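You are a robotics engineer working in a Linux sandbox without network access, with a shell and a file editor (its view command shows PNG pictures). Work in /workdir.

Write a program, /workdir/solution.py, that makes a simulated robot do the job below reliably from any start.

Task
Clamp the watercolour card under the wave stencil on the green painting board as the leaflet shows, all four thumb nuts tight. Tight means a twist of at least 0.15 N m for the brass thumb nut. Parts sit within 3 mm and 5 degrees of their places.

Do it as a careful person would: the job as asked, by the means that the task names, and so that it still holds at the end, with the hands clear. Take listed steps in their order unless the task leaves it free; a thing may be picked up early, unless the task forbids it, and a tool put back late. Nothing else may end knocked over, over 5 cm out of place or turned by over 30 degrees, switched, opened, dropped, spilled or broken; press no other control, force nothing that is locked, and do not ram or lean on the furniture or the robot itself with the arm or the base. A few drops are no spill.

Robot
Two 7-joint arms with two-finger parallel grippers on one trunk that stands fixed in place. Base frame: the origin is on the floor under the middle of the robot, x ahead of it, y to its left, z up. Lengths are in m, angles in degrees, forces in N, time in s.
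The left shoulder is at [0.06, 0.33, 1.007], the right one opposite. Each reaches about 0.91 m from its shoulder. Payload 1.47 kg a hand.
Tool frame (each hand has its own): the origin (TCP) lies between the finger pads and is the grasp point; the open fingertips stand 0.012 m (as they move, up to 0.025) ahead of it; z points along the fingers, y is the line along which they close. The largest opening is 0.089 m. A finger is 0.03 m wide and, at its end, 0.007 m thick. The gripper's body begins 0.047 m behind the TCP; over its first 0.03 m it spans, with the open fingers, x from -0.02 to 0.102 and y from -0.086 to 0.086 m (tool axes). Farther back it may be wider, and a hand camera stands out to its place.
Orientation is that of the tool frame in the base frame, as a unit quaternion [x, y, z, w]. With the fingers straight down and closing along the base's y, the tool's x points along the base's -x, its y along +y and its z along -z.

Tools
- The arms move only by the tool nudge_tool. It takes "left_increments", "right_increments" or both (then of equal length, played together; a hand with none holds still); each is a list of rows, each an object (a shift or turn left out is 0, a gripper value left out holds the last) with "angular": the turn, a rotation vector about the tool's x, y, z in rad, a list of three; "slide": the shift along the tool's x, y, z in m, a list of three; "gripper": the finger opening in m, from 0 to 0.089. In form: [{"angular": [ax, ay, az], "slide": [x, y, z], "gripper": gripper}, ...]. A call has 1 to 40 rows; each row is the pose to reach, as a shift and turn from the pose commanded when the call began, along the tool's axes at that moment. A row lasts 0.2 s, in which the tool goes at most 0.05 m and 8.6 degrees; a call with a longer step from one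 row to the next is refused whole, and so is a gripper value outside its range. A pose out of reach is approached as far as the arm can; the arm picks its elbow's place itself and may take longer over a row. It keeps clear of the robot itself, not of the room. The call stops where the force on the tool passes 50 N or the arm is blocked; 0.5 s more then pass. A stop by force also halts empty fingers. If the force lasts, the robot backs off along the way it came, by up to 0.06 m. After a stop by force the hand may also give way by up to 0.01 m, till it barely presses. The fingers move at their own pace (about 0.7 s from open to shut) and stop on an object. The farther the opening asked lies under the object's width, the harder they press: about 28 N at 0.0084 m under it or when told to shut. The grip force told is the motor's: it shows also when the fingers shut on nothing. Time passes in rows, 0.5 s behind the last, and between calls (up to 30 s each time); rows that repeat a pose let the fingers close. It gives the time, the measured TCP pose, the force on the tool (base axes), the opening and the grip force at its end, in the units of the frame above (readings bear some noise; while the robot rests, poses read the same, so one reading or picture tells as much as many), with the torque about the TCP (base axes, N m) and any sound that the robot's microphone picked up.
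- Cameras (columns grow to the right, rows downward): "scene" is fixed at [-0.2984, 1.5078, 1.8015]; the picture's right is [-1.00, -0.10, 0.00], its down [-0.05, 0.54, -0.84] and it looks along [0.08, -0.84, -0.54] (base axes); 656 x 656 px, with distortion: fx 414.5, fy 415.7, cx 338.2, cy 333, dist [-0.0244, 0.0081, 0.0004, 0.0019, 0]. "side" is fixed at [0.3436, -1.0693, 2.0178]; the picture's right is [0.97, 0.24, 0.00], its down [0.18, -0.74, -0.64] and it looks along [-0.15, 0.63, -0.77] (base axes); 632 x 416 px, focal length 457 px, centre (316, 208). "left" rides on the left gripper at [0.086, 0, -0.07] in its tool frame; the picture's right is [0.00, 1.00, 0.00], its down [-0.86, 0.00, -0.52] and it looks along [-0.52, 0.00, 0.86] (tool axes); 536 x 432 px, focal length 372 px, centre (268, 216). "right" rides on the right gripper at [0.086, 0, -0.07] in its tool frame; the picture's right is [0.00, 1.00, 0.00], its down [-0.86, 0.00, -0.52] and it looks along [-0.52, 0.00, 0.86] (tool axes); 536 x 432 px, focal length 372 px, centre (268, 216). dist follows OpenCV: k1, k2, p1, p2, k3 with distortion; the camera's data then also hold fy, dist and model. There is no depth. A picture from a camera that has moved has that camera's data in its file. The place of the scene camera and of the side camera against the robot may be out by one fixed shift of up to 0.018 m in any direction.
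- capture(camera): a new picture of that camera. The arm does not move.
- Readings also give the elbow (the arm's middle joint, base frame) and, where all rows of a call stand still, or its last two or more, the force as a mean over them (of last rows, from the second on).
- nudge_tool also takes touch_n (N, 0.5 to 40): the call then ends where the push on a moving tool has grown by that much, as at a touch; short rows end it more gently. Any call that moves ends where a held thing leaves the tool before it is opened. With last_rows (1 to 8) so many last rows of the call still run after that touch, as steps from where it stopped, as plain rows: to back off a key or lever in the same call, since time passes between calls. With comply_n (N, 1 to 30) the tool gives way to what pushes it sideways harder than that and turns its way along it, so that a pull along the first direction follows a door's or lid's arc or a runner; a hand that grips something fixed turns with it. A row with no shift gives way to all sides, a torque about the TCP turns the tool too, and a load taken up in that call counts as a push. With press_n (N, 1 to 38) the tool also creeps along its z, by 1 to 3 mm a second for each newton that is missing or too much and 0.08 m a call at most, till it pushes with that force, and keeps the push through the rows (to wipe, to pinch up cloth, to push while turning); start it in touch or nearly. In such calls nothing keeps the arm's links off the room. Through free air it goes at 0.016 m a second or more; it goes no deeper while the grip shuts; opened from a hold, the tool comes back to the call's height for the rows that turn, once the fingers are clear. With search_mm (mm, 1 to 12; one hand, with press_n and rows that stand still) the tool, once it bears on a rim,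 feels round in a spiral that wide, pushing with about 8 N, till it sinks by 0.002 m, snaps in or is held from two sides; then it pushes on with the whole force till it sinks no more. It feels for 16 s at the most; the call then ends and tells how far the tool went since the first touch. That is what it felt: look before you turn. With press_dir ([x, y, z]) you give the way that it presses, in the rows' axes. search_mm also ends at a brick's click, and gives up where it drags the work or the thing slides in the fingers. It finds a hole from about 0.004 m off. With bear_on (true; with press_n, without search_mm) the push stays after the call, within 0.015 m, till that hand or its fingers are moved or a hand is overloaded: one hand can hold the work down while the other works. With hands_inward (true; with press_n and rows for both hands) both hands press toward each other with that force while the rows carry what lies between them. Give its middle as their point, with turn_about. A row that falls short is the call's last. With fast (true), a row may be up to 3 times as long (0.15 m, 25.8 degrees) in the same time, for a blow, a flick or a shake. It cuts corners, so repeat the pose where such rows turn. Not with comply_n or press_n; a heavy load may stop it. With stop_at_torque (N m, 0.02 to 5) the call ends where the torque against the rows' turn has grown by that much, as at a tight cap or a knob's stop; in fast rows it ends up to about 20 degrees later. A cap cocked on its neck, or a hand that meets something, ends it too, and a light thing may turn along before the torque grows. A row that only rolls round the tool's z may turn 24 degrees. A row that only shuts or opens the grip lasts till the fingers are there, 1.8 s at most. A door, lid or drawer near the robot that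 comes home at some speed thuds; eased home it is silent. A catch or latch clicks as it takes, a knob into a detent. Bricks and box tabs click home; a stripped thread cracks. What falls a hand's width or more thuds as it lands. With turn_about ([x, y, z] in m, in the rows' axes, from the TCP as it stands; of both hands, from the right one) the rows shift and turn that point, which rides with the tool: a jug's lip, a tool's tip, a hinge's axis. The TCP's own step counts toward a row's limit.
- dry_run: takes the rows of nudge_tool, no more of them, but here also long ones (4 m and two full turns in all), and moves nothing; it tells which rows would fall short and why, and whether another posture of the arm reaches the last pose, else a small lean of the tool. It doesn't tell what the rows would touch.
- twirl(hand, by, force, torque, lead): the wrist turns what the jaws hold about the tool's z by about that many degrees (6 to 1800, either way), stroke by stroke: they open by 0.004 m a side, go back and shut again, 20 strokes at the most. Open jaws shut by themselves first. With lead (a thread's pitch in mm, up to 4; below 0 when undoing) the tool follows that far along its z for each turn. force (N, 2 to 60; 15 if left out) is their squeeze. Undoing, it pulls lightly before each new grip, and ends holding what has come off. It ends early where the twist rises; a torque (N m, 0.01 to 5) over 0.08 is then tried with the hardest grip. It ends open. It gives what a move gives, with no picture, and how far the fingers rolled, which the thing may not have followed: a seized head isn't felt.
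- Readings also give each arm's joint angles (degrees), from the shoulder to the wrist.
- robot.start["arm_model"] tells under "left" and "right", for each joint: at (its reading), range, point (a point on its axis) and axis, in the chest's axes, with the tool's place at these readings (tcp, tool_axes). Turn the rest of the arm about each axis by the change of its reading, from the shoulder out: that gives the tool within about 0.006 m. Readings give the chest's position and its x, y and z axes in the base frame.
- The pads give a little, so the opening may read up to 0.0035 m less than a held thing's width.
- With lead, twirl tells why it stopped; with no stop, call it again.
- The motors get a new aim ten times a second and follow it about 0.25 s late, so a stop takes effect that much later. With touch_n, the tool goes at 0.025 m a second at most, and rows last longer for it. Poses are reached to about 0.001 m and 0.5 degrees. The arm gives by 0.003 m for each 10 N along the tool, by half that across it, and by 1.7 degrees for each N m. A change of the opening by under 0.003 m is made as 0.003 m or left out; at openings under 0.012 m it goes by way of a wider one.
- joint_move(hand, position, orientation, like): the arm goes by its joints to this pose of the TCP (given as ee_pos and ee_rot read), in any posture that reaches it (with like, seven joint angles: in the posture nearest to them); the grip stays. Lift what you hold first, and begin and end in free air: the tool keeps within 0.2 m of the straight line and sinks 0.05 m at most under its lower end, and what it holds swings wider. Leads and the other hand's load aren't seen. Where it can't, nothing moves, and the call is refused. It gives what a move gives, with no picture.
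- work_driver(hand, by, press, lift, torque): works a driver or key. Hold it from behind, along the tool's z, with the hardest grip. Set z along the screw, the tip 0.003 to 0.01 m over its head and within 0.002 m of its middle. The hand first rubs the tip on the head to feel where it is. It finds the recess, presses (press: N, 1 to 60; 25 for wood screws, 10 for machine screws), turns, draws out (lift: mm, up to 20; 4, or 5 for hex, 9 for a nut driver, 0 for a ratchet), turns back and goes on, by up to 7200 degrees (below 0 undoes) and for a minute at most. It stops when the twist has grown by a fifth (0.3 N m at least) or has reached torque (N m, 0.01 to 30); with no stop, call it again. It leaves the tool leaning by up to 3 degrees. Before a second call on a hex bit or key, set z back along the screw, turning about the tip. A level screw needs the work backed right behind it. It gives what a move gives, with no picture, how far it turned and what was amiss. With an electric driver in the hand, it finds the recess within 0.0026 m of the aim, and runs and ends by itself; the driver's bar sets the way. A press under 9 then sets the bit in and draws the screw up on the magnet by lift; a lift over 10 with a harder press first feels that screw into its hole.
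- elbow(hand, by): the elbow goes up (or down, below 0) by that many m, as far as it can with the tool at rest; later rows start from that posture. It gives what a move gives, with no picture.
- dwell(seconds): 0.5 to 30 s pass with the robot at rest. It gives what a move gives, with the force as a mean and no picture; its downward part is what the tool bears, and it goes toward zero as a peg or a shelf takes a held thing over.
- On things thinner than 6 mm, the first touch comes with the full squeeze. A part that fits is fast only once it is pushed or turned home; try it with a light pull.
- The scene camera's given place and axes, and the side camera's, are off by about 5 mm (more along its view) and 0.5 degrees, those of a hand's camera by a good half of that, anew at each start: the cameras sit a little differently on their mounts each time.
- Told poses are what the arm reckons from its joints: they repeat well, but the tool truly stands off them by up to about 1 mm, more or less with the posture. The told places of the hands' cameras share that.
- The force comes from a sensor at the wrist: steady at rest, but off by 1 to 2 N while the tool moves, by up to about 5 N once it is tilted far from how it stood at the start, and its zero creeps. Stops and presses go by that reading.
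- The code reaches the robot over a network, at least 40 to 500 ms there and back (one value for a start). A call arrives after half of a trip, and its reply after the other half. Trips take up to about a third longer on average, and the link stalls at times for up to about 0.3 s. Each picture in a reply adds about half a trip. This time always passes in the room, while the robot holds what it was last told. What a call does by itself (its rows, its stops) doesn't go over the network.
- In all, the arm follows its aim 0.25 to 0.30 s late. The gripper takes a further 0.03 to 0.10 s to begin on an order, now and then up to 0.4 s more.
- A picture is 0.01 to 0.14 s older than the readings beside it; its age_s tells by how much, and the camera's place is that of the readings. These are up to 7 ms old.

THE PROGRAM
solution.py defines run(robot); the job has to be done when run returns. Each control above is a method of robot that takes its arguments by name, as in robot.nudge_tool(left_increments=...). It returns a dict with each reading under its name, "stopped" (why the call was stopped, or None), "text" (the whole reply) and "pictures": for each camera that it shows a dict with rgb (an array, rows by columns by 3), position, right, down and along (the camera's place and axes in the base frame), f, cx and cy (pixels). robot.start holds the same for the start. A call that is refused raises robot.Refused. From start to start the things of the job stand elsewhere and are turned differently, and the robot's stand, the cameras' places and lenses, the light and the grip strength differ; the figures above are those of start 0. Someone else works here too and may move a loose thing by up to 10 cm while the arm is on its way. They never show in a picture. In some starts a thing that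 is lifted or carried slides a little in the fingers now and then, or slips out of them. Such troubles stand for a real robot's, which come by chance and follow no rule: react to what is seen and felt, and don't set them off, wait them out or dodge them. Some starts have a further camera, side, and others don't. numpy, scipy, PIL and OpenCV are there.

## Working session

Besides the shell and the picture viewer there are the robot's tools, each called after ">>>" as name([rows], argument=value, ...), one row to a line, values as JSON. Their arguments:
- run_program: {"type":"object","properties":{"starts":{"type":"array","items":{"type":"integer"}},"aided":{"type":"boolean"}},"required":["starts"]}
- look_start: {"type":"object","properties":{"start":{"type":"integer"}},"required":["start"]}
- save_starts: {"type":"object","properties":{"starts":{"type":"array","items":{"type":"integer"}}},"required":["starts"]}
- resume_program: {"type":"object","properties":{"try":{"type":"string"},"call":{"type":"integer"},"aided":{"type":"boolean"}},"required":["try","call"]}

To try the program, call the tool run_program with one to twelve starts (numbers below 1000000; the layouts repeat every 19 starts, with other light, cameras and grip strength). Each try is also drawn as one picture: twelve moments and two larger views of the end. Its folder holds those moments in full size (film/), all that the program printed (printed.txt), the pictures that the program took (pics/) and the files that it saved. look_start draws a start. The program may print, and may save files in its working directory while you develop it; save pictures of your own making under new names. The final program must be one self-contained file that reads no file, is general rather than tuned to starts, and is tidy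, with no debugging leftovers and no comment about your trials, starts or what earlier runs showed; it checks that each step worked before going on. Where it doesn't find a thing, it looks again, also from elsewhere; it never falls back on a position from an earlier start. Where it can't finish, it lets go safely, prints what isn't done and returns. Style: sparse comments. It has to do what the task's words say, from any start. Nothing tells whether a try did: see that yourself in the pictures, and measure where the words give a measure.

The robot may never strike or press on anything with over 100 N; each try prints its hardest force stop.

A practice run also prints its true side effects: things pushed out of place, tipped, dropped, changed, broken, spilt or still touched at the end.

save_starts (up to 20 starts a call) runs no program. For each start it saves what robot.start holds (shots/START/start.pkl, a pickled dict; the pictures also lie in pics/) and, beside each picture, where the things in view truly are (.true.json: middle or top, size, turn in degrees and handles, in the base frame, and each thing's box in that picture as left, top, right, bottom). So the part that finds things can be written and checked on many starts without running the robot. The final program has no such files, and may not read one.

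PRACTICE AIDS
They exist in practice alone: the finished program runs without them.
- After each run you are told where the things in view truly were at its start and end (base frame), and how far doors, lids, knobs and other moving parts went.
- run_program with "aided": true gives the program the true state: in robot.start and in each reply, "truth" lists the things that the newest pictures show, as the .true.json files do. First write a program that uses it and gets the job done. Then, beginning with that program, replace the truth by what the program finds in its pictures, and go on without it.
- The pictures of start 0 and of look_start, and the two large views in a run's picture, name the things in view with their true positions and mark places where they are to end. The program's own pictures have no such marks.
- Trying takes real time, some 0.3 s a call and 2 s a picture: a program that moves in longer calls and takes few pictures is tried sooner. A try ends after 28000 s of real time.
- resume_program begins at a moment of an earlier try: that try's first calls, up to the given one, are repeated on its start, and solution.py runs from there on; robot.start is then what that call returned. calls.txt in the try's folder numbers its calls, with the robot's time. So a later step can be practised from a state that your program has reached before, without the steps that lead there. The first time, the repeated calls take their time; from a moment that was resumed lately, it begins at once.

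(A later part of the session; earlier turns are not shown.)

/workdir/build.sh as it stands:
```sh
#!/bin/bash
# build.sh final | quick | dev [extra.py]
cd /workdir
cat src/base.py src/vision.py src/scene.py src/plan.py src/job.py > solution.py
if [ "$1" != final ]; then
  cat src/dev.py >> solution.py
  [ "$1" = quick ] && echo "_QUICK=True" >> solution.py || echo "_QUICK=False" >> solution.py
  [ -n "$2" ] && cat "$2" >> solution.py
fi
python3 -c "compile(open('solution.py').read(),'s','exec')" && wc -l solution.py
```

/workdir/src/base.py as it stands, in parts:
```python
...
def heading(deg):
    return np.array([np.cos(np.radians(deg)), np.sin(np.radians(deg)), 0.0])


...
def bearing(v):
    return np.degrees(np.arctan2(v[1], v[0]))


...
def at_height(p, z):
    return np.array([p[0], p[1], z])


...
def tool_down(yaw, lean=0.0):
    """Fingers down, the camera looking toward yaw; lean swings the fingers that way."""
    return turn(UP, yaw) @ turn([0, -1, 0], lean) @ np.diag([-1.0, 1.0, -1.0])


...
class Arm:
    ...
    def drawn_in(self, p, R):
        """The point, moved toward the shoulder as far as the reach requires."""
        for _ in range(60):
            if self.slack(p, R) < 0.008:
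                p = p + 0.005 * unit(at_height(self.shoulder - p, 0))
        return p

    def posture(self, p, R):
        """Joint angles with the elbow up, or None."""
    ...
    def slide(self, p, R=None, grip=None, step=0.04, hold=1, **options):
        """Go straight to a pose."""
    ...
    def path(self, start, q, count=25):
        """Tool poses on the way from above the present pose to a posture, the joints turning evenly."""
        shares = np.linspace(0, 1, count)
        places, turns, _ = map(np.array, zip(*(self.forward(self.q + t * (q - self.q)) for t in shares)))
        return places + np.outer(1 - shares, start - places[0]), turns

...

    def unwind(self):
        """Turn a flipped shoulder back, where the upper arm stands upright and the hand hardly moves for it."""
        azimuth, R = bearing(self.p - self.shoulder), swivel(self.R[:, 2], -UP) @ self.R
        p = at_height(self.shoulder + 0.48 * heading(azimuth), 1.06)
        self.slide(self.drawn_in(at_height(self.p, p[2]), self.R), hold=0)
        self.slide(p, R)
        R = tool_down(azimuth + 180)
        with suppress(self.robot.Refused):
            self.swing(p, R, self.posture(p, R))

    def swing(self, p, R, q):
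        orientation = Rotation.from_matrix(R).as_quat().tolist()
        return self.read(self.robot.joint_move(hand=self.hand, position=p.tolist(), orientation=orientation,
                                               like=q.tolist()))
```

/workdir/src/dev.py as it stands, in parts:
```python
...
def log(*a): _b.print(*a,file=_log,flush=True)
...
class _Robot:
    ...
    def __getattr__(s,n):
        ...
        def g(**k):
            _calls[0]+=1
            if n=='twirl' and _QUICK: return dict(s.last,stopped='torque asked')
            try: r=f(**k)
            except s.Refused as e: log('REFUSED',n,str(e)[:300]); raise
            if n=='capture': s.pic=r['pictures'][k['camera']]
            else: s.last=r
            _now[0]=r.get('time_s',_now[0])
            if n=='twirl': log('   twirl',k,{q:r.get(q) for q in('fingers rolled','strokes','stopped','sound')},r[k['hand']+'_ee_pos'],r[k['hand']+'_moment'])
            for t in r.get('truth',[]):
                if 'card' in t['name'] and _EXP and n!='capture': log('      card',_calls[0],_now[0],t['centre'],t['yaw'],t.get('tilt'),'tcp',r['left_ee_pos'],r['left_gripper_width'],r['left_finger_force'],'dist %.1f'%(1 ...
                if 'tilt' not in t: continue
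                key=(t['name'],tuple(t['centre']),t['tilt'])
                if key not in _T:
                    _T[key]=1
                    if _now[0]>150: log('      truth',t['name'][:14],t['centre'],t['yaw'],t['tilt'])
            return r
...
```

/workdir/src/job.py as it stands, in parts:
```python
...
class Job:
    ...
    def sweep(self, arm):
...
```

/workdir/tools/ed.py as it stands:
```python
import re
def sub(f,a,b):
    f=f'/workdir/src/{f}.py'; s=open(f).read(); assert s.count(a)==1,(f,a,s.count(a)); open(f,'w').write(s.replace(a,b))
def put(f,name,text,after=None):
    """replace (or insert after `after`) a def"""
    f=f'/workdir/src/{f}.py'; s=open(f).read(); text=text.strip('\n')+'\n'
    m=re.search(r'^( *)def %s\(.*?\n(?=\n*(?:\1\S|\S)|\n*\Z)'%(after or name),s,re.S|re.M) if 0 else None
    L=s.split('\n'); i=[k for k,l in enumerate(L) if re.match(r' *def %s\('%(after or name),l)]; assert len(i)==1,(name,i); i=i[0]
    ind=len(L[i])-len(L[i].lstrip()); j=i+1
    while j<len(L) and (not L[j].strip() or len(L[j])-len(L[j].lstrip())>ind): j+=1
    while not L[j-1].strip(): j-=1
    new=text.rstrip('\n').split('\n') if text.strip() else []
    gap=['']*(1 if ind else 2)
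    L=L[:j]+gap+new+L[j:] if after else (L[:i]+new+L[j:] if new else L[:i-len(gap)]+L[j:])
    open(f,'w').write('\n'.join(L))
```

```bash
cd /workdir && for d in runs/042_*; do echo == $d; grep -v "^      <" $d/log.txt | cut -c1-200; done
```

```text
== runs/042_start103
right [ 113.4  -39.8  -87.7  101.2  -40.1   82.8 -147.6]
left [  32.    -6.3   -2.6  115.    -0.3   71.2 -150.5]
0#0 > calibrate ()
      card 1 0.8 [0.694, 0.275, 0.806] 180.0 88 tcp [0.4489, 0.1127, 1.0297] 0.0888 0.2 dist 369.4
      card 2 5.8 [0.694, 0.275, 0.806] 180.0 88 tcp [0.4374, 0.4391, 1.0721] 0.0888 0.0 dist 404.5
      card 3 7.4 [0.694, 0.275, 0.806] 180.0 88 tcp [0.3997, 0.5009, 1.0797] 0.0888 0.1 dist 461.0
      card 4 8.3 [0.694, 0.275, 0.806] 180.0 88 tcp [0.3998, 0.4997, 1.0796] 0.0888 0.1 dist 460.3
      card 5 9.3 [0.694, 0.275, 0.806] 180.0 88 tcp [0.3998, 0.4997, 1.0796] 0.0888 0.1 dist 460.3
      card 6 10.7 [0.694, 0.275, 0.806] 180.0 88 tcp [0.3998, 0.4997, 1.0795] 0.0888 0.1 dist 460.3
      card 7 11.7 [0.694, 0.275, 0.806] 180.0 88 tcp [0.3998, 0.4996, 1.0796] 0.0888 0.0 dist 460.3
      card 8 12.7 [0.694, 0.275, 0.806] 180.0 88 tcp [0.3998, 0.4997, 1.0796] 0.0888 0.0 dist 460.3
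      card 9 17.1 [0.694, 0.275, 0.806] 180.0 88 tcp [0.3998, 0.4997, 1.0795] 0.0888 0.0 dist 460.3
17#9   = swing right [ 538.9 -297.4 1059.9] R(y-176 t0) F[-0.1  0.   0. ] w88.8 J3 -103 J7 1  [ 107.1   -1.1 -102.6  101.3   -1.    78.6    0.9]
17#9  = raise_elbow [ 107.1   -1.1 -102.6  101.3   -1.    78.6    0.9]
      card 10 19.3 [0.694, 0.275, 0.806] 180.0 88 tcp [0.3998, 0.4997, 1.0795] 0.0888 0.0 dist 460.3
19#10  = follow right [ 559.8 -420.  1060.3] R(y180 t31) F[-0.1  0.   0.2] w88.8 J3 -129 J7 -40  [ 122.   40. -129.   -2.   31.    9.  -22.]
      card 11 20.5 [0.694, 0.275, 0.806] 180.0 88 tcp [0.3998, 0.4997, 1.0796] 0.0888 0.0 dist 460.3
      card 13 21.9 [0.694, 0.275, 0.806] 180.0 88 tcp [0.3998, 0.4996, 1.0796] 0.0888 0.0 dist 460.3
      card 14 22.7 [0.694, 0.275, 0.806] 180.0 88 tcp [0.3997, 0.4997, 1.0796] 0.0888 0.1 dist 460.4
      card 15 24.5 [0.694, 0.275, 0.806] 180.0 88 tcp [0.3998, 0.4996, 1.0796] 0.0888 0.1 dist 460.3
      card 16 28.1 [0.694, 0.275, 0.806] 180.0 88 tcp [0.3998, 0.4997, 1.0796] 0.0888 0.0 dist 460.3
28#16   = swing right [ 532.2 -415.9 1059.1] R(y170 t0) F[ 0.1 -0.2  0. ] w88.8 J3 -142 J7 -0  [ 131.7   -0.2 -141.9  101.5   -0.1   78.4   -0.3]
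28#16  = raise_elbow [ 131.7   -0.2 -141.9  101.5   -0.1   78.4   -0.3]
      card 17 30.7 [0.694, 0.275, 0.806] 180.0 88 tcp [0.3998, 0.4997, 1.0796] 0.0888 0.0 dist 460.3
31#17  = follow right [ 720.5 -360.3 1061.1] R(y180 t31) F[-0.1 -0.2  0.2] w88.8 J3 -135 J7 9  [ 141.  -32. -135.   -1.  -21.    2.   13.]
      card 18 31.7 [0.694, 0.275, 0.806] 180.0 88 tcp [0.3999, 0.4997, 1.0795] 0.0888 0.1 dist 460.2
      card 20 33.0 [0.694, 0.275, 0.806] 180.0 88 tcp [0.3997, 0.4997, 1.0796] 0.0888 0.1 dist 460.4
      card 21 33.8 [0.694, 0.275, 0.806] 180.0 88 tcp [0.3998, 0.4997, 1.0795] 0.0888 0.1 dist 460.3
      card 22 35.6 [0.694, 0.275, 0.806] 180.0 88 tcp [0.3997, 0.4997, 1.0796] 0.0888 0.1 dist 460.4
      card 23 39.2 [0.694, 0.275, 0.806] 180.0 88 tcp [0.3998, 0.4997, 1.0796] 0.0888 0.1 dist 460.3
39#23   = swing right [ 539.4 -352.6 1059.6] R(y177 t0) F[ 0.1 -0.1  0.2] w88.8 J3 -142 J7 0  [ 139.7    0.1 -142.4  101.8    0.1   78.1    0. ]
39#23  = raise_elbow [ 139.7    0.1 -142.4  101.8    0.1   78.1    0. ]
      card 24 42.3 [0.694, 0.275, 0.806] 180.0 88 tcp [0.3998, 0.4997, 1.0796] 0.0888 0.0 dist 460.3
42#24  = follow right [ 719.6 -119.1 1059.2] R(y-180 t31) F[ 0.2  0.1 -0.1] w88.8 J3 -125 J7 44  [ 140.  -53. -125.   -3.  -33.   11.   16.]
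      card 25 43.3 [0.694, 0.275, 0.806] 180.0 88 tcp [0.3998, 0.4997, 1.0795] 0.0888 0.1 dist 460.3
      card 27 44.4 [0.694, 0.275, 0.806] 180.0 88 tcp [0.3997, 0.4997, 1.0796] 0.0888 0.1 dist 460.4
      card 28 45.2 [0.694, 0.275, 0.806] 180.0 88 tcp [0.3998, 0.4997, 1.0795] 0.0888 0.1 dist 460.3
      card 29 47.2 [0.694, 0.275, 0.806] 180.0 88 tcp [0.3997, 0.4997, 1.0794] 0.0888 0.1 dist 460.3
      card 30 50.1 [0.694, 0.275, 0.806] 180.0 88 tcp [0.3998, 0.4997, 1.0796] 0.0888 0.2 dist 460.3
50#30   = swing right [ 517.3 -184.  1059.7] R(y-162 t0) F[ 0.1 -0.2  0. ] w88.8 J3 -105 J7 0  [ 122.7   -0.8 -104.7  101.4   -0.6   78.5    0.4]
50#30  = raise_elbow [ 122.7   -0.8 -104.7  101.4   -0.6   78.5    0.4]
      card 31 52.1 [0.694, 0.275, 0.806] 180.0 88 tcp [0.3999, 0.4996, 1.0796] 0.0888 0.1 dist 460.2
52#31  = follow right [ 559.9 -180.7 1059.5] R(y180 t31) F[ 0.  -0.3 -0.1] w88.8 J3 -119 J7 1  [ 112.   39. -119.   -1.   40.    2.  -28.]
      card 32 53.1 [0.694, 0.275, 0.806] 180.0 88 tcp [0.3998, 0.4997, 1.0796] 0.0888 0.0 dist 460.3
      card 34 54.4 [0.694, 0.275, 0.806] 180.0 88 tcp [0.3999, 0.4997, 1.0796] 0.0888 0.0 dist 460.3
      card 35 55.1 [0.694, 0.275, 0.806] 180.0 88 tcp [0.3997, 0.4997, 1.0796] 0.0888 0.0 dist 460.4
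      card 36 56.9 [0.694, 0.275, 0.806] 180.0 88 tcp [0.3997, 0.4996, 1.0796] 0.0888 0.1 dist 460.3
      card 37 60.2 [0.694, 0.275, 0.806] 180.0 88 tcp [0.3998, 0.4997, 1.0796] 0.0888 0.1 dist 460.3
60#37   = swing right [ 519.7 -191.6 1060.1] R(y-163 t0) F[-0.2 -0.3 -0.1] w88.8 J3 -124 J7 -0  [ 140.3   -0.1 -123.6  101.5    0.    78.4   -0.1]
60#37  = raise_elbow [ 140.3   -0.1 -123.6  101.5    0.    78.4   -0.1]
      card 38 63.0 [0.694, 0.275, 0.806] 180.0 88 tcp [0.3996, 0.4998, 1.0796] 0.0888 0.1 dist 460.5
63#38  = follow right [ 580.1   20.6 1059.4] R(y-180 t31) F[ 0.  -0.3  0.5] w88.8 J3 -114 J7 66  [ 126.  -34. -114.   -2.  -25.   11.   14.]
      card 39 63.9 [0.694, 0.275, 0.806] 180.0 88 tcp [0.3998, 0.4997, 1.0795] 0.0888 0.0 dist 460.3
      card 41 65.1 [0.694, 0.275, 0.806] 180.0 88 tcp [0.3998, 0.4997, 1.0796] 0.0888 0.1 dist 460.3
      card 42 65.9 [0.694, 0.275, 0.806] 180.0 88 tcp [0.3998, 0.4997, 1.0796] 0.0888 0.0 dist 460.3
      card 43 67.7 [0.694, 0.275, 0.806] 180.0 88 tcp [0.3998, 0.4996, 1.0796] 0.0888 0.0 dist 460.3
      card 44 70.3 [0.694, 0.275, 0.806] 180.0 88 tcp [0.3998, 0.4997, 1.0795] 0.0888 0.0 dist 460.3
70#44   = swing right [ 458.9  -62.1 1060.5] R(y-146 t0) F[ 0.1 -0.1 -0.1] w88.8 J3 -11 J7 0  [ 44.7   0.3 -10.8 101.2   0.   78.7   0.2]
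      card 45 73.8 [0.694, 0.275, 0.806] 180.0 88 tcp [0.3998, 0.4995, 1.0796] 0.0888 0.0 dist 460.2
      card 46 74.8 [0.694, 0.275, 0.806] 180.0 88 tcp [0.3998, 0.4997, 1.0796] 0.0888 0.0 dist 460.3
      card 47 75.8 [0.694, 0.275, 0.806] 180.0 88 tcp [0.3998, 0.4997, 1.0796] 0.0888 0.1 dist 460.3
      card 48 76.7 [0.694, 0.275, 0.806] 180.0 88 tcp [0.3998, 0.4997, 1.0796] 0.0888 0.2 dist 460.3
      card 49 78.9 [0.694, 0.275, 0.806] 180.0 88 tcp [0.58, 0.3996, 1.0614] 0.0888 0.0 dist 306.2
      card 50 79.8 [0.694, 0.275, 0.806] 180.0 88 tcp [0.5799, 0.3999, 1.059] 0.0888 0.1 dist 304.3
      card 52 82.0 [0.694, 0.275, 0.806] 180.0 88 tcp [0.7007, 0.2412, 1.0604] 0.0888 0.0 dist 256.7
      card 53 82.9 [0.694, 0.275, 0.806] 180.0 88 tcp [0.7001, 0.2395, 1.059] 0.0888 0.2 dist 255.6
      card 55 84.8 [0.694, 0.275, 0.806] 180.0 88 tcp [0.5596, 0.2193, 1.0603] 0.0888 0.0 dist 293.0
      card 56 85.8 [0.694, 0.275, 0.806] 180.0 88 tcp [0.5595, 0.2206, 1.0601] 0.0888 0.0 dist 292.6
      card 58 88.0 [0.694, 0.275, 0.806] 180.0 88 tcp [0.6205, 0.0402, 1.0596] 0.0888 0.0 dist 353.3
      card 59 89.0 [0.694, 0.275, 0.806] 180.0 88 tcp [0.6205, 0.0403, 1.06] 0.0888 0.0 dist 353.6
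      card 61 96.7 [0.694, 0.275, 0.806] 180.0 88 tcp [0.6205, 0.0403, 1.06] 0.0888 0.0 dist 353.6
      card 62 101.1 [0.694, 0.275, 0.806] 180.0 88 tcp [0.4017, 0.5003, 1.0779] 0.0888 0.1 dist 458.4
      card 63 102.1 [0.694, 0.275, 0.806] 180.0 88 tcp [0.4002, 0.5002, 1.0806] 0.0888 0.1 dist 460.9
      card 64 103.2 [0.694, 0.275, 0.806] 180.0 88 tcp [0.4001, 0.5002, 1.0806] 0.0888 0.1 dist 461.0
      card 65 107.3 [0.694, 0.275, 0.806] 180.0 88 tcp [0.4002, 0.5001, 1.0807] 0.0888 0.1 dist 460.9
      card 66 108.3 [0.694, 0.275, 0.806] 180.0 88 tcp [0.4002, 0.5002, 1.0807] 0.0888 0.1 dist 461.0
      card 68 112.2 [0.694, 0.275, 0.806] 180.0 88 tcp [0.4002, 0.5001, 1.0808] 0.0888 0.2 dist 461.0
      card 69 113.2 [0.694, 0.275, 0.806] 180.0 88 tcp [0.4002, 0.5002, 1.0807] 0.0888 0.2 dist 461.0
      card 71 118.3 [0.694, 0.275, 0.806] 180.0 88 tcp [0.4001, 0.5002, 1.0807] 0.0888 0.1 dist 461.0
      card 72 120.5 [0.694, 0.275, 0.806] 180.0 88 tcp [0.4001, 0.5001, 1.0808] 0.0888 0.1 dist 461.0
      card 73 121.5 [0.694, 0.275, 0.806] 180.0 88 tcp [0.4002, 0.5002, 1.0807] 0.0888 0.1 dist 461.0
      card 75 123.1 [0.694, 0.275, 0.806] 180.0 88 tcp [0.4002, 0.5002, 1.0807] 0.0888 0.0 dist 461.0
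      card 76 128.1 [0.694, 0.275, 0.806] 180.0 88 tcp [0.4002, 0.5003, 1.0807] 0.0888 0.1 dist 461.0
      card 77 129.3 [0.694, 0.275, 0.806] 180.0 88 tcp [0.4002, 0.5002, 1.0807] 0.0888 0.1 dist 461.0
      card 78 130.2 [0.694, 0.275, 0.806] 180.0 88 tcp [0.4002, 0.5002, 1.0807] 0.0888 0.1 dist 461.0
      card 79 133.6 [0.694, 0.275, 0.806] 180.0 88 tcp [0.4794, 0.0732, 0.8995] 0.0888 0.0 dist 309.1
      card 80 134.5 [0.694, 0.275, 0.806] 180.0 88 tcp [0.4815, 0.0748, 0.8975] 0.0888 0.0 dist 306.0
      card 82 135.5 [0.694, 0.275, 0.806] 180.0 88 tcp [0.4815, 0.0747, 0.8975] 0.0888 0.0 dist 306.0
      card 83 139.3 [0.694, 0.275, 0.806] 180.0 88 tcp [0.5164, 0.0607, 0.8741] 0.0888 0.2 dist 286.5
      card 84 140.3 [0.694, 0.275, 0.806] 180.0 88 tcp [0.5165, 0.0609, 0.8741] 0.0888 0.0 dist 286.3
      card 86 141.3 [0.694, 0.275, 0.806] 180.0 88 tcp [0.5165, 0.0609, 0.8742] 0.0888 0.2 dist 286.3
      card 87 146.3 [0.694, 0.275, 0.806] 180.0 88 tcp [0.5126, 0.0553, 0.8792] 0.0888 0.0 dist 294.2
      card 88 148.5 [0.694, 0.275, 0.806] 180.0 88 tcp [0.5099, 0.0505, 0.8828] 0.0888 0.0 dist 300.3
      card 89 149.5 [0.694, 0.275, 0.806] 180.0 88 tcp [0.5096, 0.0513, 0.8836] 0.0888 0.1 dist 300.1
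150#90  = take_stock <LEAFLET [ 846.3 -108.   740. ] y-82.5 t63.0 s0.00>
right [  3.5 -21.2 -24.4 117.2  -9.   82.3 -18.6]
left [ 35.7  16.1  -4.3 110.8   1.7  52.9  99.2]
150#90 > finish ()
      card 91 171.7 [0.694, 0.275, 0.806] 180.0 88 tcp [0.4014, 0.5002, 1.0797] 0.0888 0.0 dist 459.6
      card 92 172.7 [0.694, 0.275, 0.806] 180.0 88 tcp [0.4004, 0.5001, 1.0796] 0.0888 0.0 dist 460.1
end 172.7 cpu 26.150187328
== runs/042_start110
right [ 108.6  -45.1  -84.5  105.   -45.3   83.3 -146.8]
left [  39.6  -13.2  -13.7  122.3   -3.3   70.6 -152.7]
0#0 > calibrate ()
      card 1 0.9 [0.703, 0.251, 0.806] 173.0 88 tcp [0.4338, 0.1598, 1.0162] 0.0889 0.0 dist 353.5
      card 2 2.0 [0.703, 0.251, 0.806] 173.0 88 tcp [0.4341, 0.1599, 1.03] 0.0889 0.0 dist 361.6
      card 3 7.1 [0.703, 0.251, 0.806] 173.0 88 tcp [0.4292, 0.444, 1.0719] 0.0889 0.1 dist 427.7
      card 4 8.8 [0.703, 0.251, 0.806] 173.0 88 tcp [0.3995, 0.5004, 1.0799] 0.0889 0.0 dist 478.9
      card 5 9.9 [0.703, 0.251, 0.806] 173.0 88 tcp [0.4004, 0.4997, 1.0806] 0.0889 0.0 dist 478.4
      card 6 11.0 [0.703, 0.251, 0.806] 173.0 88 tcp [0.4003, 0.4997, 1.0805] 0.0889 0.1 dist 478.4
      card 7 12.7 [0.703, 0.251, 0.806] 173.0 88 tcp [0.4003, 0.4998, 1.0805] 0.0889 0.0 dist 478.4
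      card 8 13.8 [0.703, 0.251, 0.806] 173.0 88 tcp [0.4004, 0.4996, 1.0805] 0.0889 0.0 dist 478.2
      card 9 15.0 [0.703, 0.251, 0.806] 173.0 88 tcp [0.4003, 0.4998, 1.0806] 0.0889 0.0 dist 478.5
      card 10 19.3 [0.703, 0.251, 0.806] 173.0 88 tcp [0.4003, 0.4997, 1.0805] 0.0889 0.0 dist 478.4
19#10   = swing right [ 539.8 -322.4 1059.4] R(y-179 t0) F[0. 0. 0.] w88.9 J3 -39 J7 0  [ 39.8   0.1 -38.9 101.6   0.   78.3   0. ]
      card 11 21.5 [0.703, 0.251, 0.806] 173.0 88 tcp [0.4003, 0.4995, 1.0806] 0.0889 0.1 dist 478.3
      card 12 22.6 [0.703, 0.251, 0.806] 173.0 88 tcp [0.4003, 0.4997, 1.0805] 0.0889 0.1 dist 478.4
      card 14 24.1 [0.703, 0.251, 0.806] 173.0 88 tcp [0.4002, 0.4996, 1.0806] 0.0889 0.1 dist 478.4
      card 15 26.1 [0.703, 0.251, 0.806] 173.0 88 tcp [0.4002, 0.4996, 1.0805] 0.0889 0.0 dist 478.4
      card 16 27.1 [0.703, 0.251, 0.806] 173.0 88 tcp [0.4003, 0.4997, 1.0805] 0.0889 0.0 dist 478.4
      card 18 28.4 [0.703, 0.251, 0.806] 173.0 88 tcp [0.4003, 0.4997, 1.0805] 0.0889 0.0 dist 478.4
      card 19 30.7 [0.703, 0.251, 0.806] 173.0 88 tcp [0.4003, 0.4996, 1.0806] 0.0889 0.1 dist 478.4
      card 20 31.9 [0.703, 0.251, 0.806] 173.0 88 tcp [0.4003, 0.4997, 1.0805] 0.0889 0.0 dist 478.4
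      card 22 33.1 [0.703, 0.251, 0.806] 173.0 88 tcp [0.4003, 0.4997, 1.0805] 0.0889 0.1 dist 478.4
      card 23 35.2 [0.703, 0.251, 0.806] 173.0 88 tcp [0.4003, 0.4997, 1.0805] 0.0889 0.0 dist 478.4
      card 24 36.3 [0.703, 0.251, 0.806] 173.0 88 tcp [0.4003, 0.4997, 1.0805] 0.0889 0.0 dist 478.4
      card 26 38.7 [0.703, 0.251, 0.806] 173.0 88 tcp [0.4003, 0.4996, 1.0806] 0.0889 0.0 dist 478.4
      card 27 39.8 [0.703, 0.251, 0.806] 173.0 88 tcp [0.4003, 0.4997, 1.0805] 0.0889 0.0 dist 478.4
      card 29 45.0 [0.703, 0.251, 0.806] 173.0 88 tcp [0.4003, 0.4997, 1.0806] 0.0889 0.1 dist 478.4
      card 30 46.0 [0.703, 0.251, 0.806] 173.0 88 tcp [0.4003, 0.4997, 1.0805] 0.0889 0.0 dist 478.4
      card 31 47.2 [0.703, 0.251, 0.806] 173.0 88 tcp [0.4003, 0.4997, 1.0805] 0.0889 0.1 dist 478.4
      card 32 48.2 [0.703, 0.251, 0.806] 173.0 88 tcp [0.4003, 0.4997, 1.0805] 0.0889 0.1 dist 478.4
      card 33 50.5 [0.703, 0.251, 0.806] 173.0 88 tcp [0.5806, 0.4003, 1.0606] 0.0889 0.1 dist 319.5
      card 34 51.6 [0.703, 0.251, 0.806] 173.0 88 tcp [0.5797, 0.3998, 1.0595] 0.0889 0.1 dist 318.8
      card 36 52.8 [0.703, 0.251, 0.806] 173.0 88 tcp [0.5797, 0.3999, 1.0595] 0.0889 0.1 dist 318.8
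      card 37 55.7 [0.703, 0.251, 0.806] 173.0 88 tcp [0.6997, 0.2416, 1.0606] 0.0889 0.2 dist 254.8
      card 38 57.6 [0.703, 0.251, 0.806] 173.0 88 tcp [0.7008, 0.2383, 1.0601] 0.0889 0.0 dist 254.4
      card 40 59.7 [0.703, 0.251, 0.806] 173.0 88 tcp [0.5596, 0.2203, 1.0596] 0.0889 0.0 dist 292.9
      card 41 60.8 [0.703, 0.251, 0.806] 173.0 88 tcp [0.5603, 0.2202, 1.0592] 0.0889 0.1 dist 292.3
      card 43 62.9 [0.703, 0.251, 0.806] 173.0 88 tcp [0.6207, 0.0403, 1.0623] 0.0889 0.1 dist 341.8
      card 44 64.0 [0.703, 0.251, 0.806] 173.0 88 tcp [0.6203, 0.0403, 1.0595] 0.0889 0.0 dist 339.8
      card 46 77.8 [0.703, 0.251, 0.806] 173.0 88 tcp [0.3979, 0.4989, 1.0808] 0.0889 0.0 dist 479.6
      card 47 78.9 [0.703, 0.251, 0.806] 173.0 88 tcp [0.4, 0.5004, 1.0803] 0.0889 0.1 dist 478.8
      card 48 80.1 [0.703, 0.251, 0.806] 173.0 88 tcp [0.3998, 0.5004, 1.0802] 0.0889 0.0 dist 478.9
      card 49 85.4 [0.703, 0.251, 0.806] 173.0 88 tcp [0.4001, 0.5002, 1.0803] 0.0889 0.1 dist 478.6
      card 50 86.5 [0.703, 0.251, 0.806] 173.0 88 tcp [0.4001, 0.5002, 1.0803] 0.0889 0.1 dist 478.6
      card 52 90.8 [0.703, 0.251, 0.806] 173.0 88 tcp [0.4, 0.5002, 1.0803] 0.0889 0.0 dist 478.7
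      card 53 92.7 [0.703, 0.251, 0.806] 173.0 88 tcp [0.4001, 0.5002, 1.0803] 0.0889 0.1 dist 478.6
      card 55 94.0 [0.703, 0.251, 0.806] 173.0 88 tcp [0.4001, 0.5002, 1.0803] 0.0889 0.0 dist 478.6
      card 56 99.1 [0.703, 0.251, 0.806] 173.0 88 tcp [0.4001, 0.5003, 1.0803] 0.0889 0.1 dist 478.7
      card 57 101.4 [0.703, 0.251, 0.806] 173.0 88 tcp [0.4001, 0.5003, 1.0803] 0.0889 0.1 dist 478.7
      card 58 102.5 [0.703, 0.251, 0.806] 173.0 88 tcp [0.4001, 0.5002, 1.0803] 0.0889 0.0 dist 478.6
< truncated lines 155-157 >
...9 0.0 dist 478.6
      card 63 111.2 [0.703, 0.251, 0.806] 173.0 88 tcp [0.4001, 0.5002, 1.0803] 0.0889 0.1 dist 478.6
      card 64 115.4 [0.703, 0.251, 0.806] 173.0 88 tcp [0.6189, 0.0412, 0.8993] 0.0889 0.0 dist 244.5
      card 65 116.5 [0.703, 0.251, 0.806] 173.0 88 tcp [0.6188, 0.043, 0.8972] 0.0889 0.1 dist 242.2
      card 67 120.6 [0.703, 0.251, 0.806] 173.0 88 tcp [0.6543, 0.0308, 0.8742] 0.0889 0.0 dist 235.6
      card 68 121.8 [0.703, 0.251, 0.806] 173.0 88 tcp [0.6557, 0.0311, 0.8738] 0.0889 0.1 dist 234.9
      card 70 123.0 [0.703, 0.251, 0.806] 173.0 88 tcp [0.6556, 0.0311, 0.874] 0.0889 0.1 dist 235.0
      card 71 128.1 [0.703, 0.251, 0.806] 173.0 88 tcp [0.6495, 0.0249, 0.8768] 0.0889 0.1 dist 242.9
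      card 72 130.4 [0.703, 0.251, 0.806] 173.0 88 tcp [0.6492, 0.0207, 0.8834] 0.0889 0.1 dist 248.8
      card 73 131.5 [0.703, 0.251, 0.806] 173.0 88 tcp [0.6496, 0.0215, 0.8834] 0.0889 0.0 dist 248.0
132#74  = take_stock <LEAFLET [843.4  38.  740. ] y-107.5 t63.0 s0.00>
right [-16.8 -19.2  -8.1 117.3  -2.6  81.7 -24. ]
left [ 36.   44.8 -13.6  66.9  10.1  69.4  95. ]
132#74 > finish ()
      card 75 153.8 [0.703, 0.251, 0.806] 173.0 88 tcp [0.6496, 0.0215, 0.8834] 0.0889 0.2 dist 248.0
      card 76 158.7 [0.703, 0.251, 0.806] 173.0 88 tcp [0.3981, 0.4999, 1.0785] 0.0889 0.1 dist 478.7
      card 77 159.8 [0.703, 0.251, 0.806] 173.0 88 tcp [0.4007, 0.4998, 1.0796] 0.0889 0.0 dist 477.6
end 159.8 cpu 31.013524371
== runs/042_start126
right [ -83.2   34.7  103.8  110.2  -34.1   80.9 -150.5]
left [  39.2  -12.3  -13.6  125.6   -3.2   66.4 -152.8]
0#0 > calibrate ()
      card 1 1.0 [0.711, 0.255, 0.806] 175.0 88 tcp [0.4341, 0.1591, 0.9906] 0.0889 0.2 dist 346.3
      card 2 2.1 [0.711, 0.255, 0.806] 175.0 88 tcp [0.4337, 0.1596, 1.0295] 0.0889 0.0 dist 368.7
      card 3 7.3 [0.711, 0.255, 0.806] 175.0 88 tcp [0.4289, 0.4437, 1.0717] 0.0889 0.1 dist 431.0
      card 4 9.1 [0.711, 0.255, 0.806] 175.0 88 tcp [0.4005, 0.4998, 1.0808] 0.0889 0.0 dist 481.5
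      card 5 10.4 [0.711, 0.255, 0.806] 175.0 88 tcp [0.4005, 0.5005, 1.0793] 0.0889 0.1 dist 481.0
      card 6 11.6 [0.711, 0.255, 0.806] 175.0 88 tcp [0.4005, 0.5005, 1.0793] 0.0889 0.1 dist 481.0
      card 7 13.2 [0.711, 0.255, 0.806] 175.0 88 tcp [0.4005, 0.5006, 1.0793] 0.0889 0.1 dist 481.1
      card 8 14.4 [0.711, 0.255, 0.806] 175.0 88 tcp [0.4005, 0.5005, 1.0793] 0.0889 0.1 dist 481.0
      card 9 15.8 [0.711, 0.255, 0.806] 175.0 88 tcp [0.4003, 0.5004, 1.0795] 0.0889 0.0 dist 481.2
      card 10 20.2 [0.711, 0.255, 0.806] 175.0 88 tcp [0.4003, 0.5001, 1.0795] 0.0889 0.0 dist 481.1
20#10   = swing right [ 538.9 -307.6 1060.1] R(y-177 t0) F[0.  0.  0.1] w88.9 J3 51 J7 0  [-48.6   0.1  51.2 101.5   0.2  78.5   0. ]
20#10  = raise_elbow [-48.6   0.1  51.2 101.5   0.2  78.5   0. ]
      card 11 22.3 [0.711, 0.255, 0.806] 175.0 88 tcp [0.4003, 0.5002, 1.0794] 0.0889 0.0 dist 481.0
      card 12 23.5 [0.711, 0.255, 0.806] 175.0 88 tcp [0.4003, 0.5002, 1.0795] 0.0889 0.0 dist 481.1
      card 14 25.1 [0.711, 0.255, 0.806] 175.0 88 tcp [0.4003, 0.5001, 1.0795] 0.0889 0.0 dist 481.1
      card 15 27.9 [0.711, 0.255, 0.806] 175.0 88 tcp [0.4003, 0.5001, 1.0795] 0.0889 0.0 dist 481.1
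      card 16 29.1 [0.711, 0.255, 0.806] 175.0 88 tcp [0.4003, 0.5001, 1.0795] 0.0889 0.0 dist 481.1
      card 18 30.7 [0.711, 0.255, 0.806] 175.0 88 tcp [0.4003, 0.5001, 1.0795] 0.0889 0.0 dist 481.1
      card 19 33.9 [0.711, 0.255, 0.806] 175.0 88 tcp [0.4003, 0.5001, 1.0795] 0.0889 0.1 dist 481.1
      card 20 35.2 [0.711, 0.255, 0.806] 175.0 88 tcp [0.4003, 0.5001, 1.0795] 0.0889 0.1 dist 481.1
      card 22 37.0 [0.711, 0.255, 0.806] 175.0 88 tcp [0.4003, 0.5001, 1.0795] 0.0889 0.0 dist 481.1
      card 23 39.8 [0.711, 0.255, 0.806] 175.0 88 tcp [0.4002, 0.5002, 1.0795] 0.0889 0.1 dist 481.2
      card 24 41.0 [0.711, 0.255, 0.806] 175.0 88 tcp [0.4003, 0.5001, 1.0795] 0.0889 0.1 dist 481.1
      card 26 42.6 [0.711, 0.255, 0.806] 175.0 88 tcp [0.4003, 0.5001, 1.0795] 0.0889 0.1 dist 481.1
      card 27 45.6 [0.711, 0.255, 0.806] 175.0 88 tcp [0.4003, 0.5001, 1.0795] 0.0889 0.0 dist 481.1
      card 28 47.6 [0.711, 0.255, 0.806] 175.0 88 tcp [0.4002, 0.5001, 1.0795] 0.0889 0.0 dist 481.1
      card 30 49.3 [0.711, 0.255, 0.806] 175.0 88 tcp [0.4003, 0.5001, 1.0795] 0.0889 0.2 dist 481.1
      card 31 54.3 [0.711, 0.255, 0.806] 175.0 88 tcp [0.4003, 0.5001, 1.0795] 0.0889 0.1 dist 481.1
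      card 32 55.5 [0.711, 0.255, 0.806] 175.0 88 tcp [0.4003, 0.5001, 1.0795] 0.0889 0.0 dist 481.1
      card 33 56.7 [0.711, 0.255, 0.806] 175.0 88 tcp [0.4003, 0.5001, 1.0795] 0.0889 0.1 dist 481.1
      card 34 57.9 [0.711, 0.255, 0.806] 175.0 88 tcp [0.4003, 0.5001, 1.0795] 0.0889 0.0 dist 481.1
      card 35 60.3 [0.711, 0.255, 0.806] 175.0 88 tcp [0.5798, 0.4011, 1.0597] 0.0889 0.1 dist 320.8
      card 36 61.5 [0.711, 0.255, 0.806] 175.0 88 tcp [0.5806, 0.3999, 1.0598] 0.0889 0.1 dist 320.0
      card 38 63.1 [0.711, 0.255, 0.806] 175.0 88 tcp [0.5806, 0.3998, 1.0598] 0.0889 0.1 dist 320.0
      card 39 65.3 [0.711, 0.255, 0.806] 175.0 88 tcp [0.6998, 0.2398, 1.0598] 0.0889 0.1 dist 254.5
      card 40 66.6 [0.711, 0.255, 0.806] 175.0 88 tcp [0.6994, 0.2396, 1.0596] 0.0889 0.1 dist 254.3
      card 42 68.8 [0.711, 0.255, 0.806] 175.0 88 tcp [0.56, 0.2196, 1.0591] 0.0889 0.1 dist 296.8
      card 43 70.1 [0.711, 0.255, 0.806] 175.0 88 tcp [0.5604, 0.2202, 1.0606] 0.0889 0.0 dist 297.8
      card 45 72.5 [0.711, 0.255, 0.806] 175.0 88 tcp [0.6208, 0.04, 1.0605] 0.0889 0.0 dist 345.2
      card 46 73.8 [0.711, 0.255, 0.806] 175.0 88 tcp [0.6192, 0.0402, 1.0607] 0.0889 0.0 dist 345.6
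      card 48 85.8 [0.711, 0.255, 0.806] 175.0 88 tcp [0.4005, 0.4998, 1.0772] 0.0889 0.1 dist 479.5
      card 49 87.0 [0.711, 0.255, 0.806] 175.0 88 tcp [0.3998, 0.5004, 1.0803] 0.0889 0.0 dist 482.0
      card 50 91.8 [0.711, 0.255, 0.806] 175.0 88 tcp [0.3997, 0.5005, 1.0802] 0.0889 0.1 dist 482.0
      card 51 93.1 [0.711, 0.255, 0.806] 175.0 88 tcp [0.3998, 0.5003, 1.0802] 0.0889 0.1 dist 481.9
      card 53 94.7 [0.711, 0.255, 0.806] 175.0 88 tcp [0.3998, 0.5004, 1.0802] 0.0889 0.1 dist 481.9
      card 54 98.9 [0.711, 0.255, 0.806] 175.0 88 tcp [0.3998, 0.5004, 1.0802] 0.0889 0.1 dist 481.9
      card 55 100.2 [0.711, 0.255, 0.806] 175.0 88 tcp [0.3997, 0.5004, 1.0802] 0.0889 0.1 dist 482.0
      card 57 106.0 [0.711, 0.255, 0.806] 175.0 88 tcp [0.3998, 0.5004, 1.0802] 0.0889 0.0 dist 481.9
      card 58 108.4 [0.711, 0.255, 0.806] 175.0 88 tcp [0.3998, 0.5004, 1.0802] 0.0889 0.0 dist 481.9
      card 59 109.7 [0.711, 0.255, 0.806] 175.0 88 tcp [0.3998, 0.5004, 1.0802] 0.0889 0.1 dist 481.9
      card 61 111.6 [0.711, 0.255, 0.806] 175.0 88 tcp [0.3998, 0.5004, 1.0802] 0.0889 0.1 dist 481.9
      card 62 116.8 [0.711, 0.255, 0.806] 175.0 88 tcp [0.3998, 0.5003, 1.0802] 0.0889 0.0 dist 481.9
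      card 63 118.1 [0.711, 0.255, 0.806] 175.0 88 tcp [0.3998, 0.5004, 1.0802] 0.0889 0.0 dist 481.9
      card 64 119.2 [0.711, 0.255, 0.806] 175.0 88 tcp [0.3998, 0.5004, 1.0802] 0.0889 0.0 dist 481.9
      card 65 123.4 [0.711, 0.255, 0.806] 175.0 88 tcp [0.6083, 0.0497, 0.8961] 0.0889 0.1 dist 246.6
      card 66 124.7 [0.711, 0.255, 0.806] 175.0 88 tcp [0.6052, 0.0491, 0.8971] 0.0889 0.1 dist 248.8
      card 68 129.2 [0.711, 0.255, 0.806] 175.0 88 tcp [0.6435, 0.0377, 0.8746] 0.0889 0.0 dist 237.7
      card 69 130.4 [0.711, 0.255, 0.806] 175.0 88 tcp [0.6434, 0.039, 0.8731] 0.0889 0.1 dist 236.1
      card 71 132.0 [0.711, 0.255, 0.806] 175.0 88 tcp [0.6434, 0.0389, 0.8731] 0.0889 0.2 dist 236.2
      card 72 137.2 [0.711, 0.255, 0.806] 175.0 88 tcp [0.6383, 0.0311, 0.8769] 0.0889 0.2 dist 245.9
      card 73 139.6 [0.711, 0.255, 0.806] 175.0 88 tcp [0.6368, 0.0283, 0.8835] 0.0889 0.0 dist 250.8
      card 74 140.9 [0.711, 0.255, 0.806] 175.0 88 tcp [0.6377, 0.0275, 0.8825] 0.0889 0.0 dist 251.0
141#75  = take_stock <LEAFLET [844.7 122.  740. ] y-87.5 t63.0 s0.00>
right [-16.7 -19.5  -8.2 117.9  -2.5  81.2 -23.7]
left [ 36.5  41.4 -13.4  72.6   9.5  66.9  95.3]
141#75 > finish ()
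      card 76 160.4 [0.711, 0.255, 0.806] 175.0 88 tcp [0.6377, 0.0275, 0.8826] 0.0889 0.1 dist 251.0
      card 77 165.4 [0.711, 0.255, 0.806] 175.0 88 tcp [0.3998, 0.4998, 1.0809] 0.0889 0.0 dist 482.0
      card 78 166.6 [0.711, 0.255, 0.806] 175.0 88 tcp [0.3997, 0.4997, 1.0808] 0.0889 0.1 dist 482.0
end 166.6 cpu 25.829121671
== runs/042_start138
right [ 105.   -35.8  -86.8  104.2  -36.4   80.3 -153.9]
left [  40.2   -7.5    1.1  105.2    0.2   82.3 -138.7]
0#0 > calibrate ()
      card 1 5.1 [0.763, 0.167, 0.806] 177.0 88 tcp [0.4391, 0.4249, 1.0827] 0.0889 0.0 dist 498.0
      card 2 6.8 [0.763, 0.167, 0.806] 177.0 88 tcp [0.4001, 0.4998, 1.08] 0.0889 0.0 dist 563.5
      card 3 8.0 [0.763, 0.167, 0.806] 177.0 88 tcp [0.4001, 0.5, 1.0801] 0.0889 0.0 dist 563.7
      card 4 9.1 [0.763, 0.167, 0.806] 177.0 88 tcp [0.4001, 0.5, 1.08] 0.0889 0.1 dist 563.6
      card 5 10.7 [0.763, 0.167, 0.806] 177.0 88 tcp [0.4, 0.5002, 1.08] 0.0889 0.0 dist 563.8
      card 6 11.8 [0.763, 0.167, 0.806] 177.0 88 tcp [0.4001, 0.5001, 1.08] 0.0889 0.0 dist 563.7
      card 7 13.0 [0.763, 0.167, 0.806] 177.0 88 tcp [0.4, 0.5002, 1.0801] 0.0889 0.0 dist 563.8
      card 8 17.3 [0.763, 0.167, 0.806] 177.0 88 tcp [0.4, 0.5002, 1.08] 0.0889 0.1 dist 563.8
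17#8   = swing right [ 539.8 -334.7 1060.2] R(y180 t0) F[ 0.2 -0.1  0.3] w88.9 J3 -32 J7 0  [ 31.9   0.  -32.5 101.6   0.   78.3   0. ]
      card 9 19.3 [0.763, 0.167, 0.806] 177.0 88 tcp [0.3999, 0.5002, 1.08] 0.0889 0.0 dist 563.9
      card 10 20.4 [0.763, 0.167, 0.806] 177.0 88 tcp [0.4, 0.5002, 1.08] 0.0889 0.1 dist 563.8
      card 12 21.8 [0.763, 0.167, 0.806] 177.0 88 tcp [0.4, 0.5002, 1.08] 0.0889 0.1 dist 563.8
      card 13 23.8 [0.763, 0.167, 0.806] 177.0 88 tcp [0.3999, 0.5002, 1.0801] 0.0889 0.1 dist 563.9
      card 14 25.0 [0.763, 0.167, 0.806] 177.0 88 tcp [0.4, 0.5002, 1.08] 0.0889 0.1 dist 563.8
      card 16 26.5 [0.763, 0.167, 0.806] 177.0 88 tcp [0.4, 0.5001, 1.08] 0.0889 0.1 dist 563.7
      card 17 29.6 [0.763, 0.167, 0.806] 177.0 88 tcp [0.4001, 0.5001, 1.08] 0.0889 0.1 dist 563.7
      card 18 31.5 [0.763, 0.167, 0.806] 177.0 88 tcp [0.4, 0.5002, 1.08] 0.0889 0.0 dist 563.8
      card 20 33.0 [0.763, 0.167, 0.806] 177.0 88 tcp [0.4, 0.5002, 1.08] 0.0889 0.0 dist 563.8
      card 21 35.0 [0.763, 0.167, 0.806] 177.0 88 tcp [0.4001, 0.5, 1.08] 0.0889 0.0 dist 563.6
      card 22 36.1 [0.763, 0.167, 0.806] 177.0 88 tcp [0.4, 0.5002, 1.08] 0.0889 0.0 dist 563.8
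      card 24 37.6 [0.763, 0.167, 0.806] 177.0 88 tcp [0.4, 0.5002, 1.08] 0.0889 0.0 dist 563.8
      card 25 40.6 [0.763, 0.167, 0.806] 177.0 88 tcp [0.4, 0.5001, 1.0801] 0.0889 0.1 dist 563.8
      card 26 42.5 [0.763, 0.167, 0.806] 177.0 88 tcp [0.4, 0.5002, 1.08] 0.0889 0.0 dist 563.8
      card 28 44.0 [0.763, 0.167, 0.806] 177.0 88 tcp [0.4, 0.5002, 1.08] 0.0889 0.0 dist 563.8
      card 29 49.0 [0.763, 0.167, 0.806] 177.0 88 tcp [0.4001, 0.5002, 1.08] 0.0889 0.1 dist 563.7
      card 30 50.1 [0.763, 0.167, 0.806] 177.0 88 tcp [0.4, 0.5002, 1.08] 0.0889 0.3 dist 563.8
      card 31 51.3 [0.763, 0.167, 0.806] 177.0 88 tcp [0.4, 0.5002, 1.08] 0.0889 0.1 dist 563.8
      card 32 52.4 [0.763, 0.167, 0.806] 177.0 88 tcp [0.4, 0.5002, 1.08] 0.0889 0.0 dist 563.8
      card 33 54.8 [0.763, 0.167, 0.806] 177.0 88 tcp [0.5797, 0.3999, 1.0598] 0.0889 0.1 dist 390.2
      card 34 56.0 [0.763, 0.167, 0.806] 177.0 88 tcp [0.5805, 0.3993, 1.0594] 0.0889 0.0 dist 389.2
      card 36 58.5 [0.763, 0.167, 0.806] 177.0 88 tcp [0.7001, 0.2411, 1.0599] 0.0889 0.0 dist 271.9
      card 37 59.7 [0.763, 0.167, 0.806] 177.0 88 tcp [0.7, 0.2388, 1.0598] 0.0889 0.0 dist 271.2
      card 39 61.8 [0.763, 0.167, 0.806] 177.0 88 tcp [0.5595, 0.2207, 1.0597] 0.0889 0.1 dist 329.6
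      card 40 63.0 [0.763, 0.167, 0.806] 177.0 88 tcp [0.5608, 0.2193, 1.0601] 0.0889 0.0 dist 328.9
      card 42 65.5 [0.763, 0.167, 0.806] 177.0 88 tcp [0.6197, 0.04, 1.0603] 0.0889 0.1 dist 318.3
      card 43 66.7 [0.763, 0.167, 0.806] 177.0 88 tcp [0.6198, 0.0409, 1.0604] 0.0889 0.1 dist 318.0
      card 45 77.9 [0.763, 0.167, 0.806] 177.0 88 tcp [0.4026, 0.5007, 1.0774] 0.0889 0.1 dist 561.2
      card 46 79.0 [0.763, 0.167, 0.806] 177.0 88 tcp [0.3996, 0.4998, 1.0806] 0.0889 0.1 dist 564.1
      card 47 80.6 [0.763, 0.167, 0.806] 177.0 88 tcp [0.3998, 0.5001, 1.0803] 0.0889 0.1 dist 564.0
      card 48 84.8 [0.763, 0.167, 0.806] 177.0 88 tcp [0.3998, 0.4999, 1.0805] 0.0889 0.0 dist 564.0
      card 49 85.9 [0.763, 0.167, 0.806] 177.0 88 tcp [0.3998, 0.5, 1.0804] 0.0889 0.0 dist 564.0
      card 51 90.3 [0.763, 0.167, 0.806] 177.0 88 tcp [0.3999, 0.5, 1.0804] 0.0889 0.1 dist 563.9
      card 52 91.5 [0.763, 0.167, 0.806] 177.0 88 tcp [0.3998, 0.5, 1.0804] 0.0889 0.0 dist 564.0
      card 54 92.9 [0.763, 0.167, 0.806] 177.0 88 tcp [0.3998, 0.5, 1.0804] 0.0889 0.0 dist 564.0
      card 55 98.0 [0.763, 0.167, 0.806] 177.0 88 tcp [0.3998, 0.5, 1.0804] 0.0889 0.0 dist 564.0
      card 56 100.4 [0.763, 0.167, 0.806] 177.0 88 tcp [0.3998, 0.5001, 1.0804] 0.0889 0.0 dist 564.1
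      card 57 101.5 [0.763, 0.167, 0.806] 177.0 88 tcp [0.3998, 0.5, 1.0804] 0.0889 0.0 dist 564.0
      card 59 103.2 [0.763, 0.167, 0.806] 177.0 88 tcp [0.3998, 0.5, 1.0804] 0.0889 0.1 dist 564.0
      card 60 108.1 [0.763, 0.167, 0.806] 177.0 88 tcp [0.3998, 0.5, 1.0804] 0.0889 0.0 dist 564.0
      card 61 109.4 [0.763, 0.167, 0.806] 177.0 88 tcp [0.3998, 0.5, 1.0804] 0.0889 0.0 dist 564.0
      card 62 110.5 [0.763, 0.167, 0.806] 177.0 88 tcp [0.3998, 0.5, 1.0804] 0.0889 0.1 dist 564.0
      card 63 115.5 [0.763, 0.167, 0.806] 177.0 88 tcp [0.6732, -0.0372, 0.9003] 0.0889 0.2 dist 242.2
      card 64 116.7 [0.763, 0.167, 0.806] 177.0 88 tcp [0.6739, -0.0372, 0.897] 0.0889 0.1 dist 240.7
      card 66 121.1 [0.763, 0.167, 0.806] 177.0 88 tcp [0.6671, -0.0239, 0.8732] 0.0889 0.2 dist 224.0
      card 67 122.3 [0.763, 0.167, 0.806] 177.0 88 tcp [0.6686, -0.0232, 0.8742] 0.0889 0.1 dist 223.0
      card 69 123.7 [0.763, 0.167, 0.806] 177.0 88 tcp [0.6686, -0.0231, 0.8743] 0.0889 0.0 dist 223.0
      card 70 129.0 [0.763, 0.167, 0.806] 177.0 88 tcp [0.6618, -0.0303, 0.8786] 0.0889 0.1 dist 233.3
      card 71 131.4 [0.763, 0.167, 0.806] 177.0 88 tcp [0.6616, -0.0331, 0.8825] 0.0889 0.1 dist 237.0
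      card 72 132.5 [0.763, 0.167, 0.806] 177.0 88 tcp [0.6615, -0.0333, 0.8841] 0.0889 0.1 dist 237.7
132#73  = take_stock <LEAFLET [886.8 -86.  740. ] y-105.0 t63.0 s0.00>
right [-16.8 -19.1  -8.  117.3  -2.7  81.7 -24.3]
left [34.7 58.  -9.3 43.1  8.4 79.4 97. ]
132#73 > finish ()
      card 74 154.7 [0.763, 0.167, 0.806] 177.0 88 tcp [0.4202, 0.4918, 1.0803] 0.0889 0.0 dist 546.1
      card 75 155.7 [0.763, 0.167, 0.806] 177.0 88 tcp [0.4004, 0.4996, 1.0802] 0.0889 0.1 dist 563.3
      card 76 156.8 [0.763, 0.167, 0.806] 177.0 88 tcp [0.4, 0.5, 1.0802] 0.0889 0.0 dist 563.8
end 156.8 cpu 23.799677627
```

```bash
cd /workdir && python3 - <<'E'
import sys; sys.path.insert(0,'tools')
from ed import *
put('base','unwind','''
    def unwind(self):
        """Turn a flipped shoulder back, at a reach that suits the way its second joint is bent."""
        azimuth = bearing(self.p - self.shoulder)
        p = at_height(self.shoulder + (0.38 if self.q[1] < 0 else 0.58) * heading(azimuth), 1.08)
        R = tool_down(azimuth + 180)
        self.slide(self.drawn_in(at_height(self.p, p[2]), self.R), hold=0)
        with suppress(self.robot.Refused):
            self.swing(p, R, self.posture(p, R))
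''')
sub('dev',"if 'card' in t['name'] and _EXP and n!='capture'","if 0 and 'card' in t['name'] and _EXP and n!='capture'")
E
cat > src/exp11.py <<'E'
def _EXP(j):
    for arm in j.arms: log(arm.hand, arm.q)
    j.sweep(j.arms[0])
    for arm in j.arms: log(arm.hand, arm.q)
E
./build.sh dev src/exp11.py
```

```text
1930 solution.py
```

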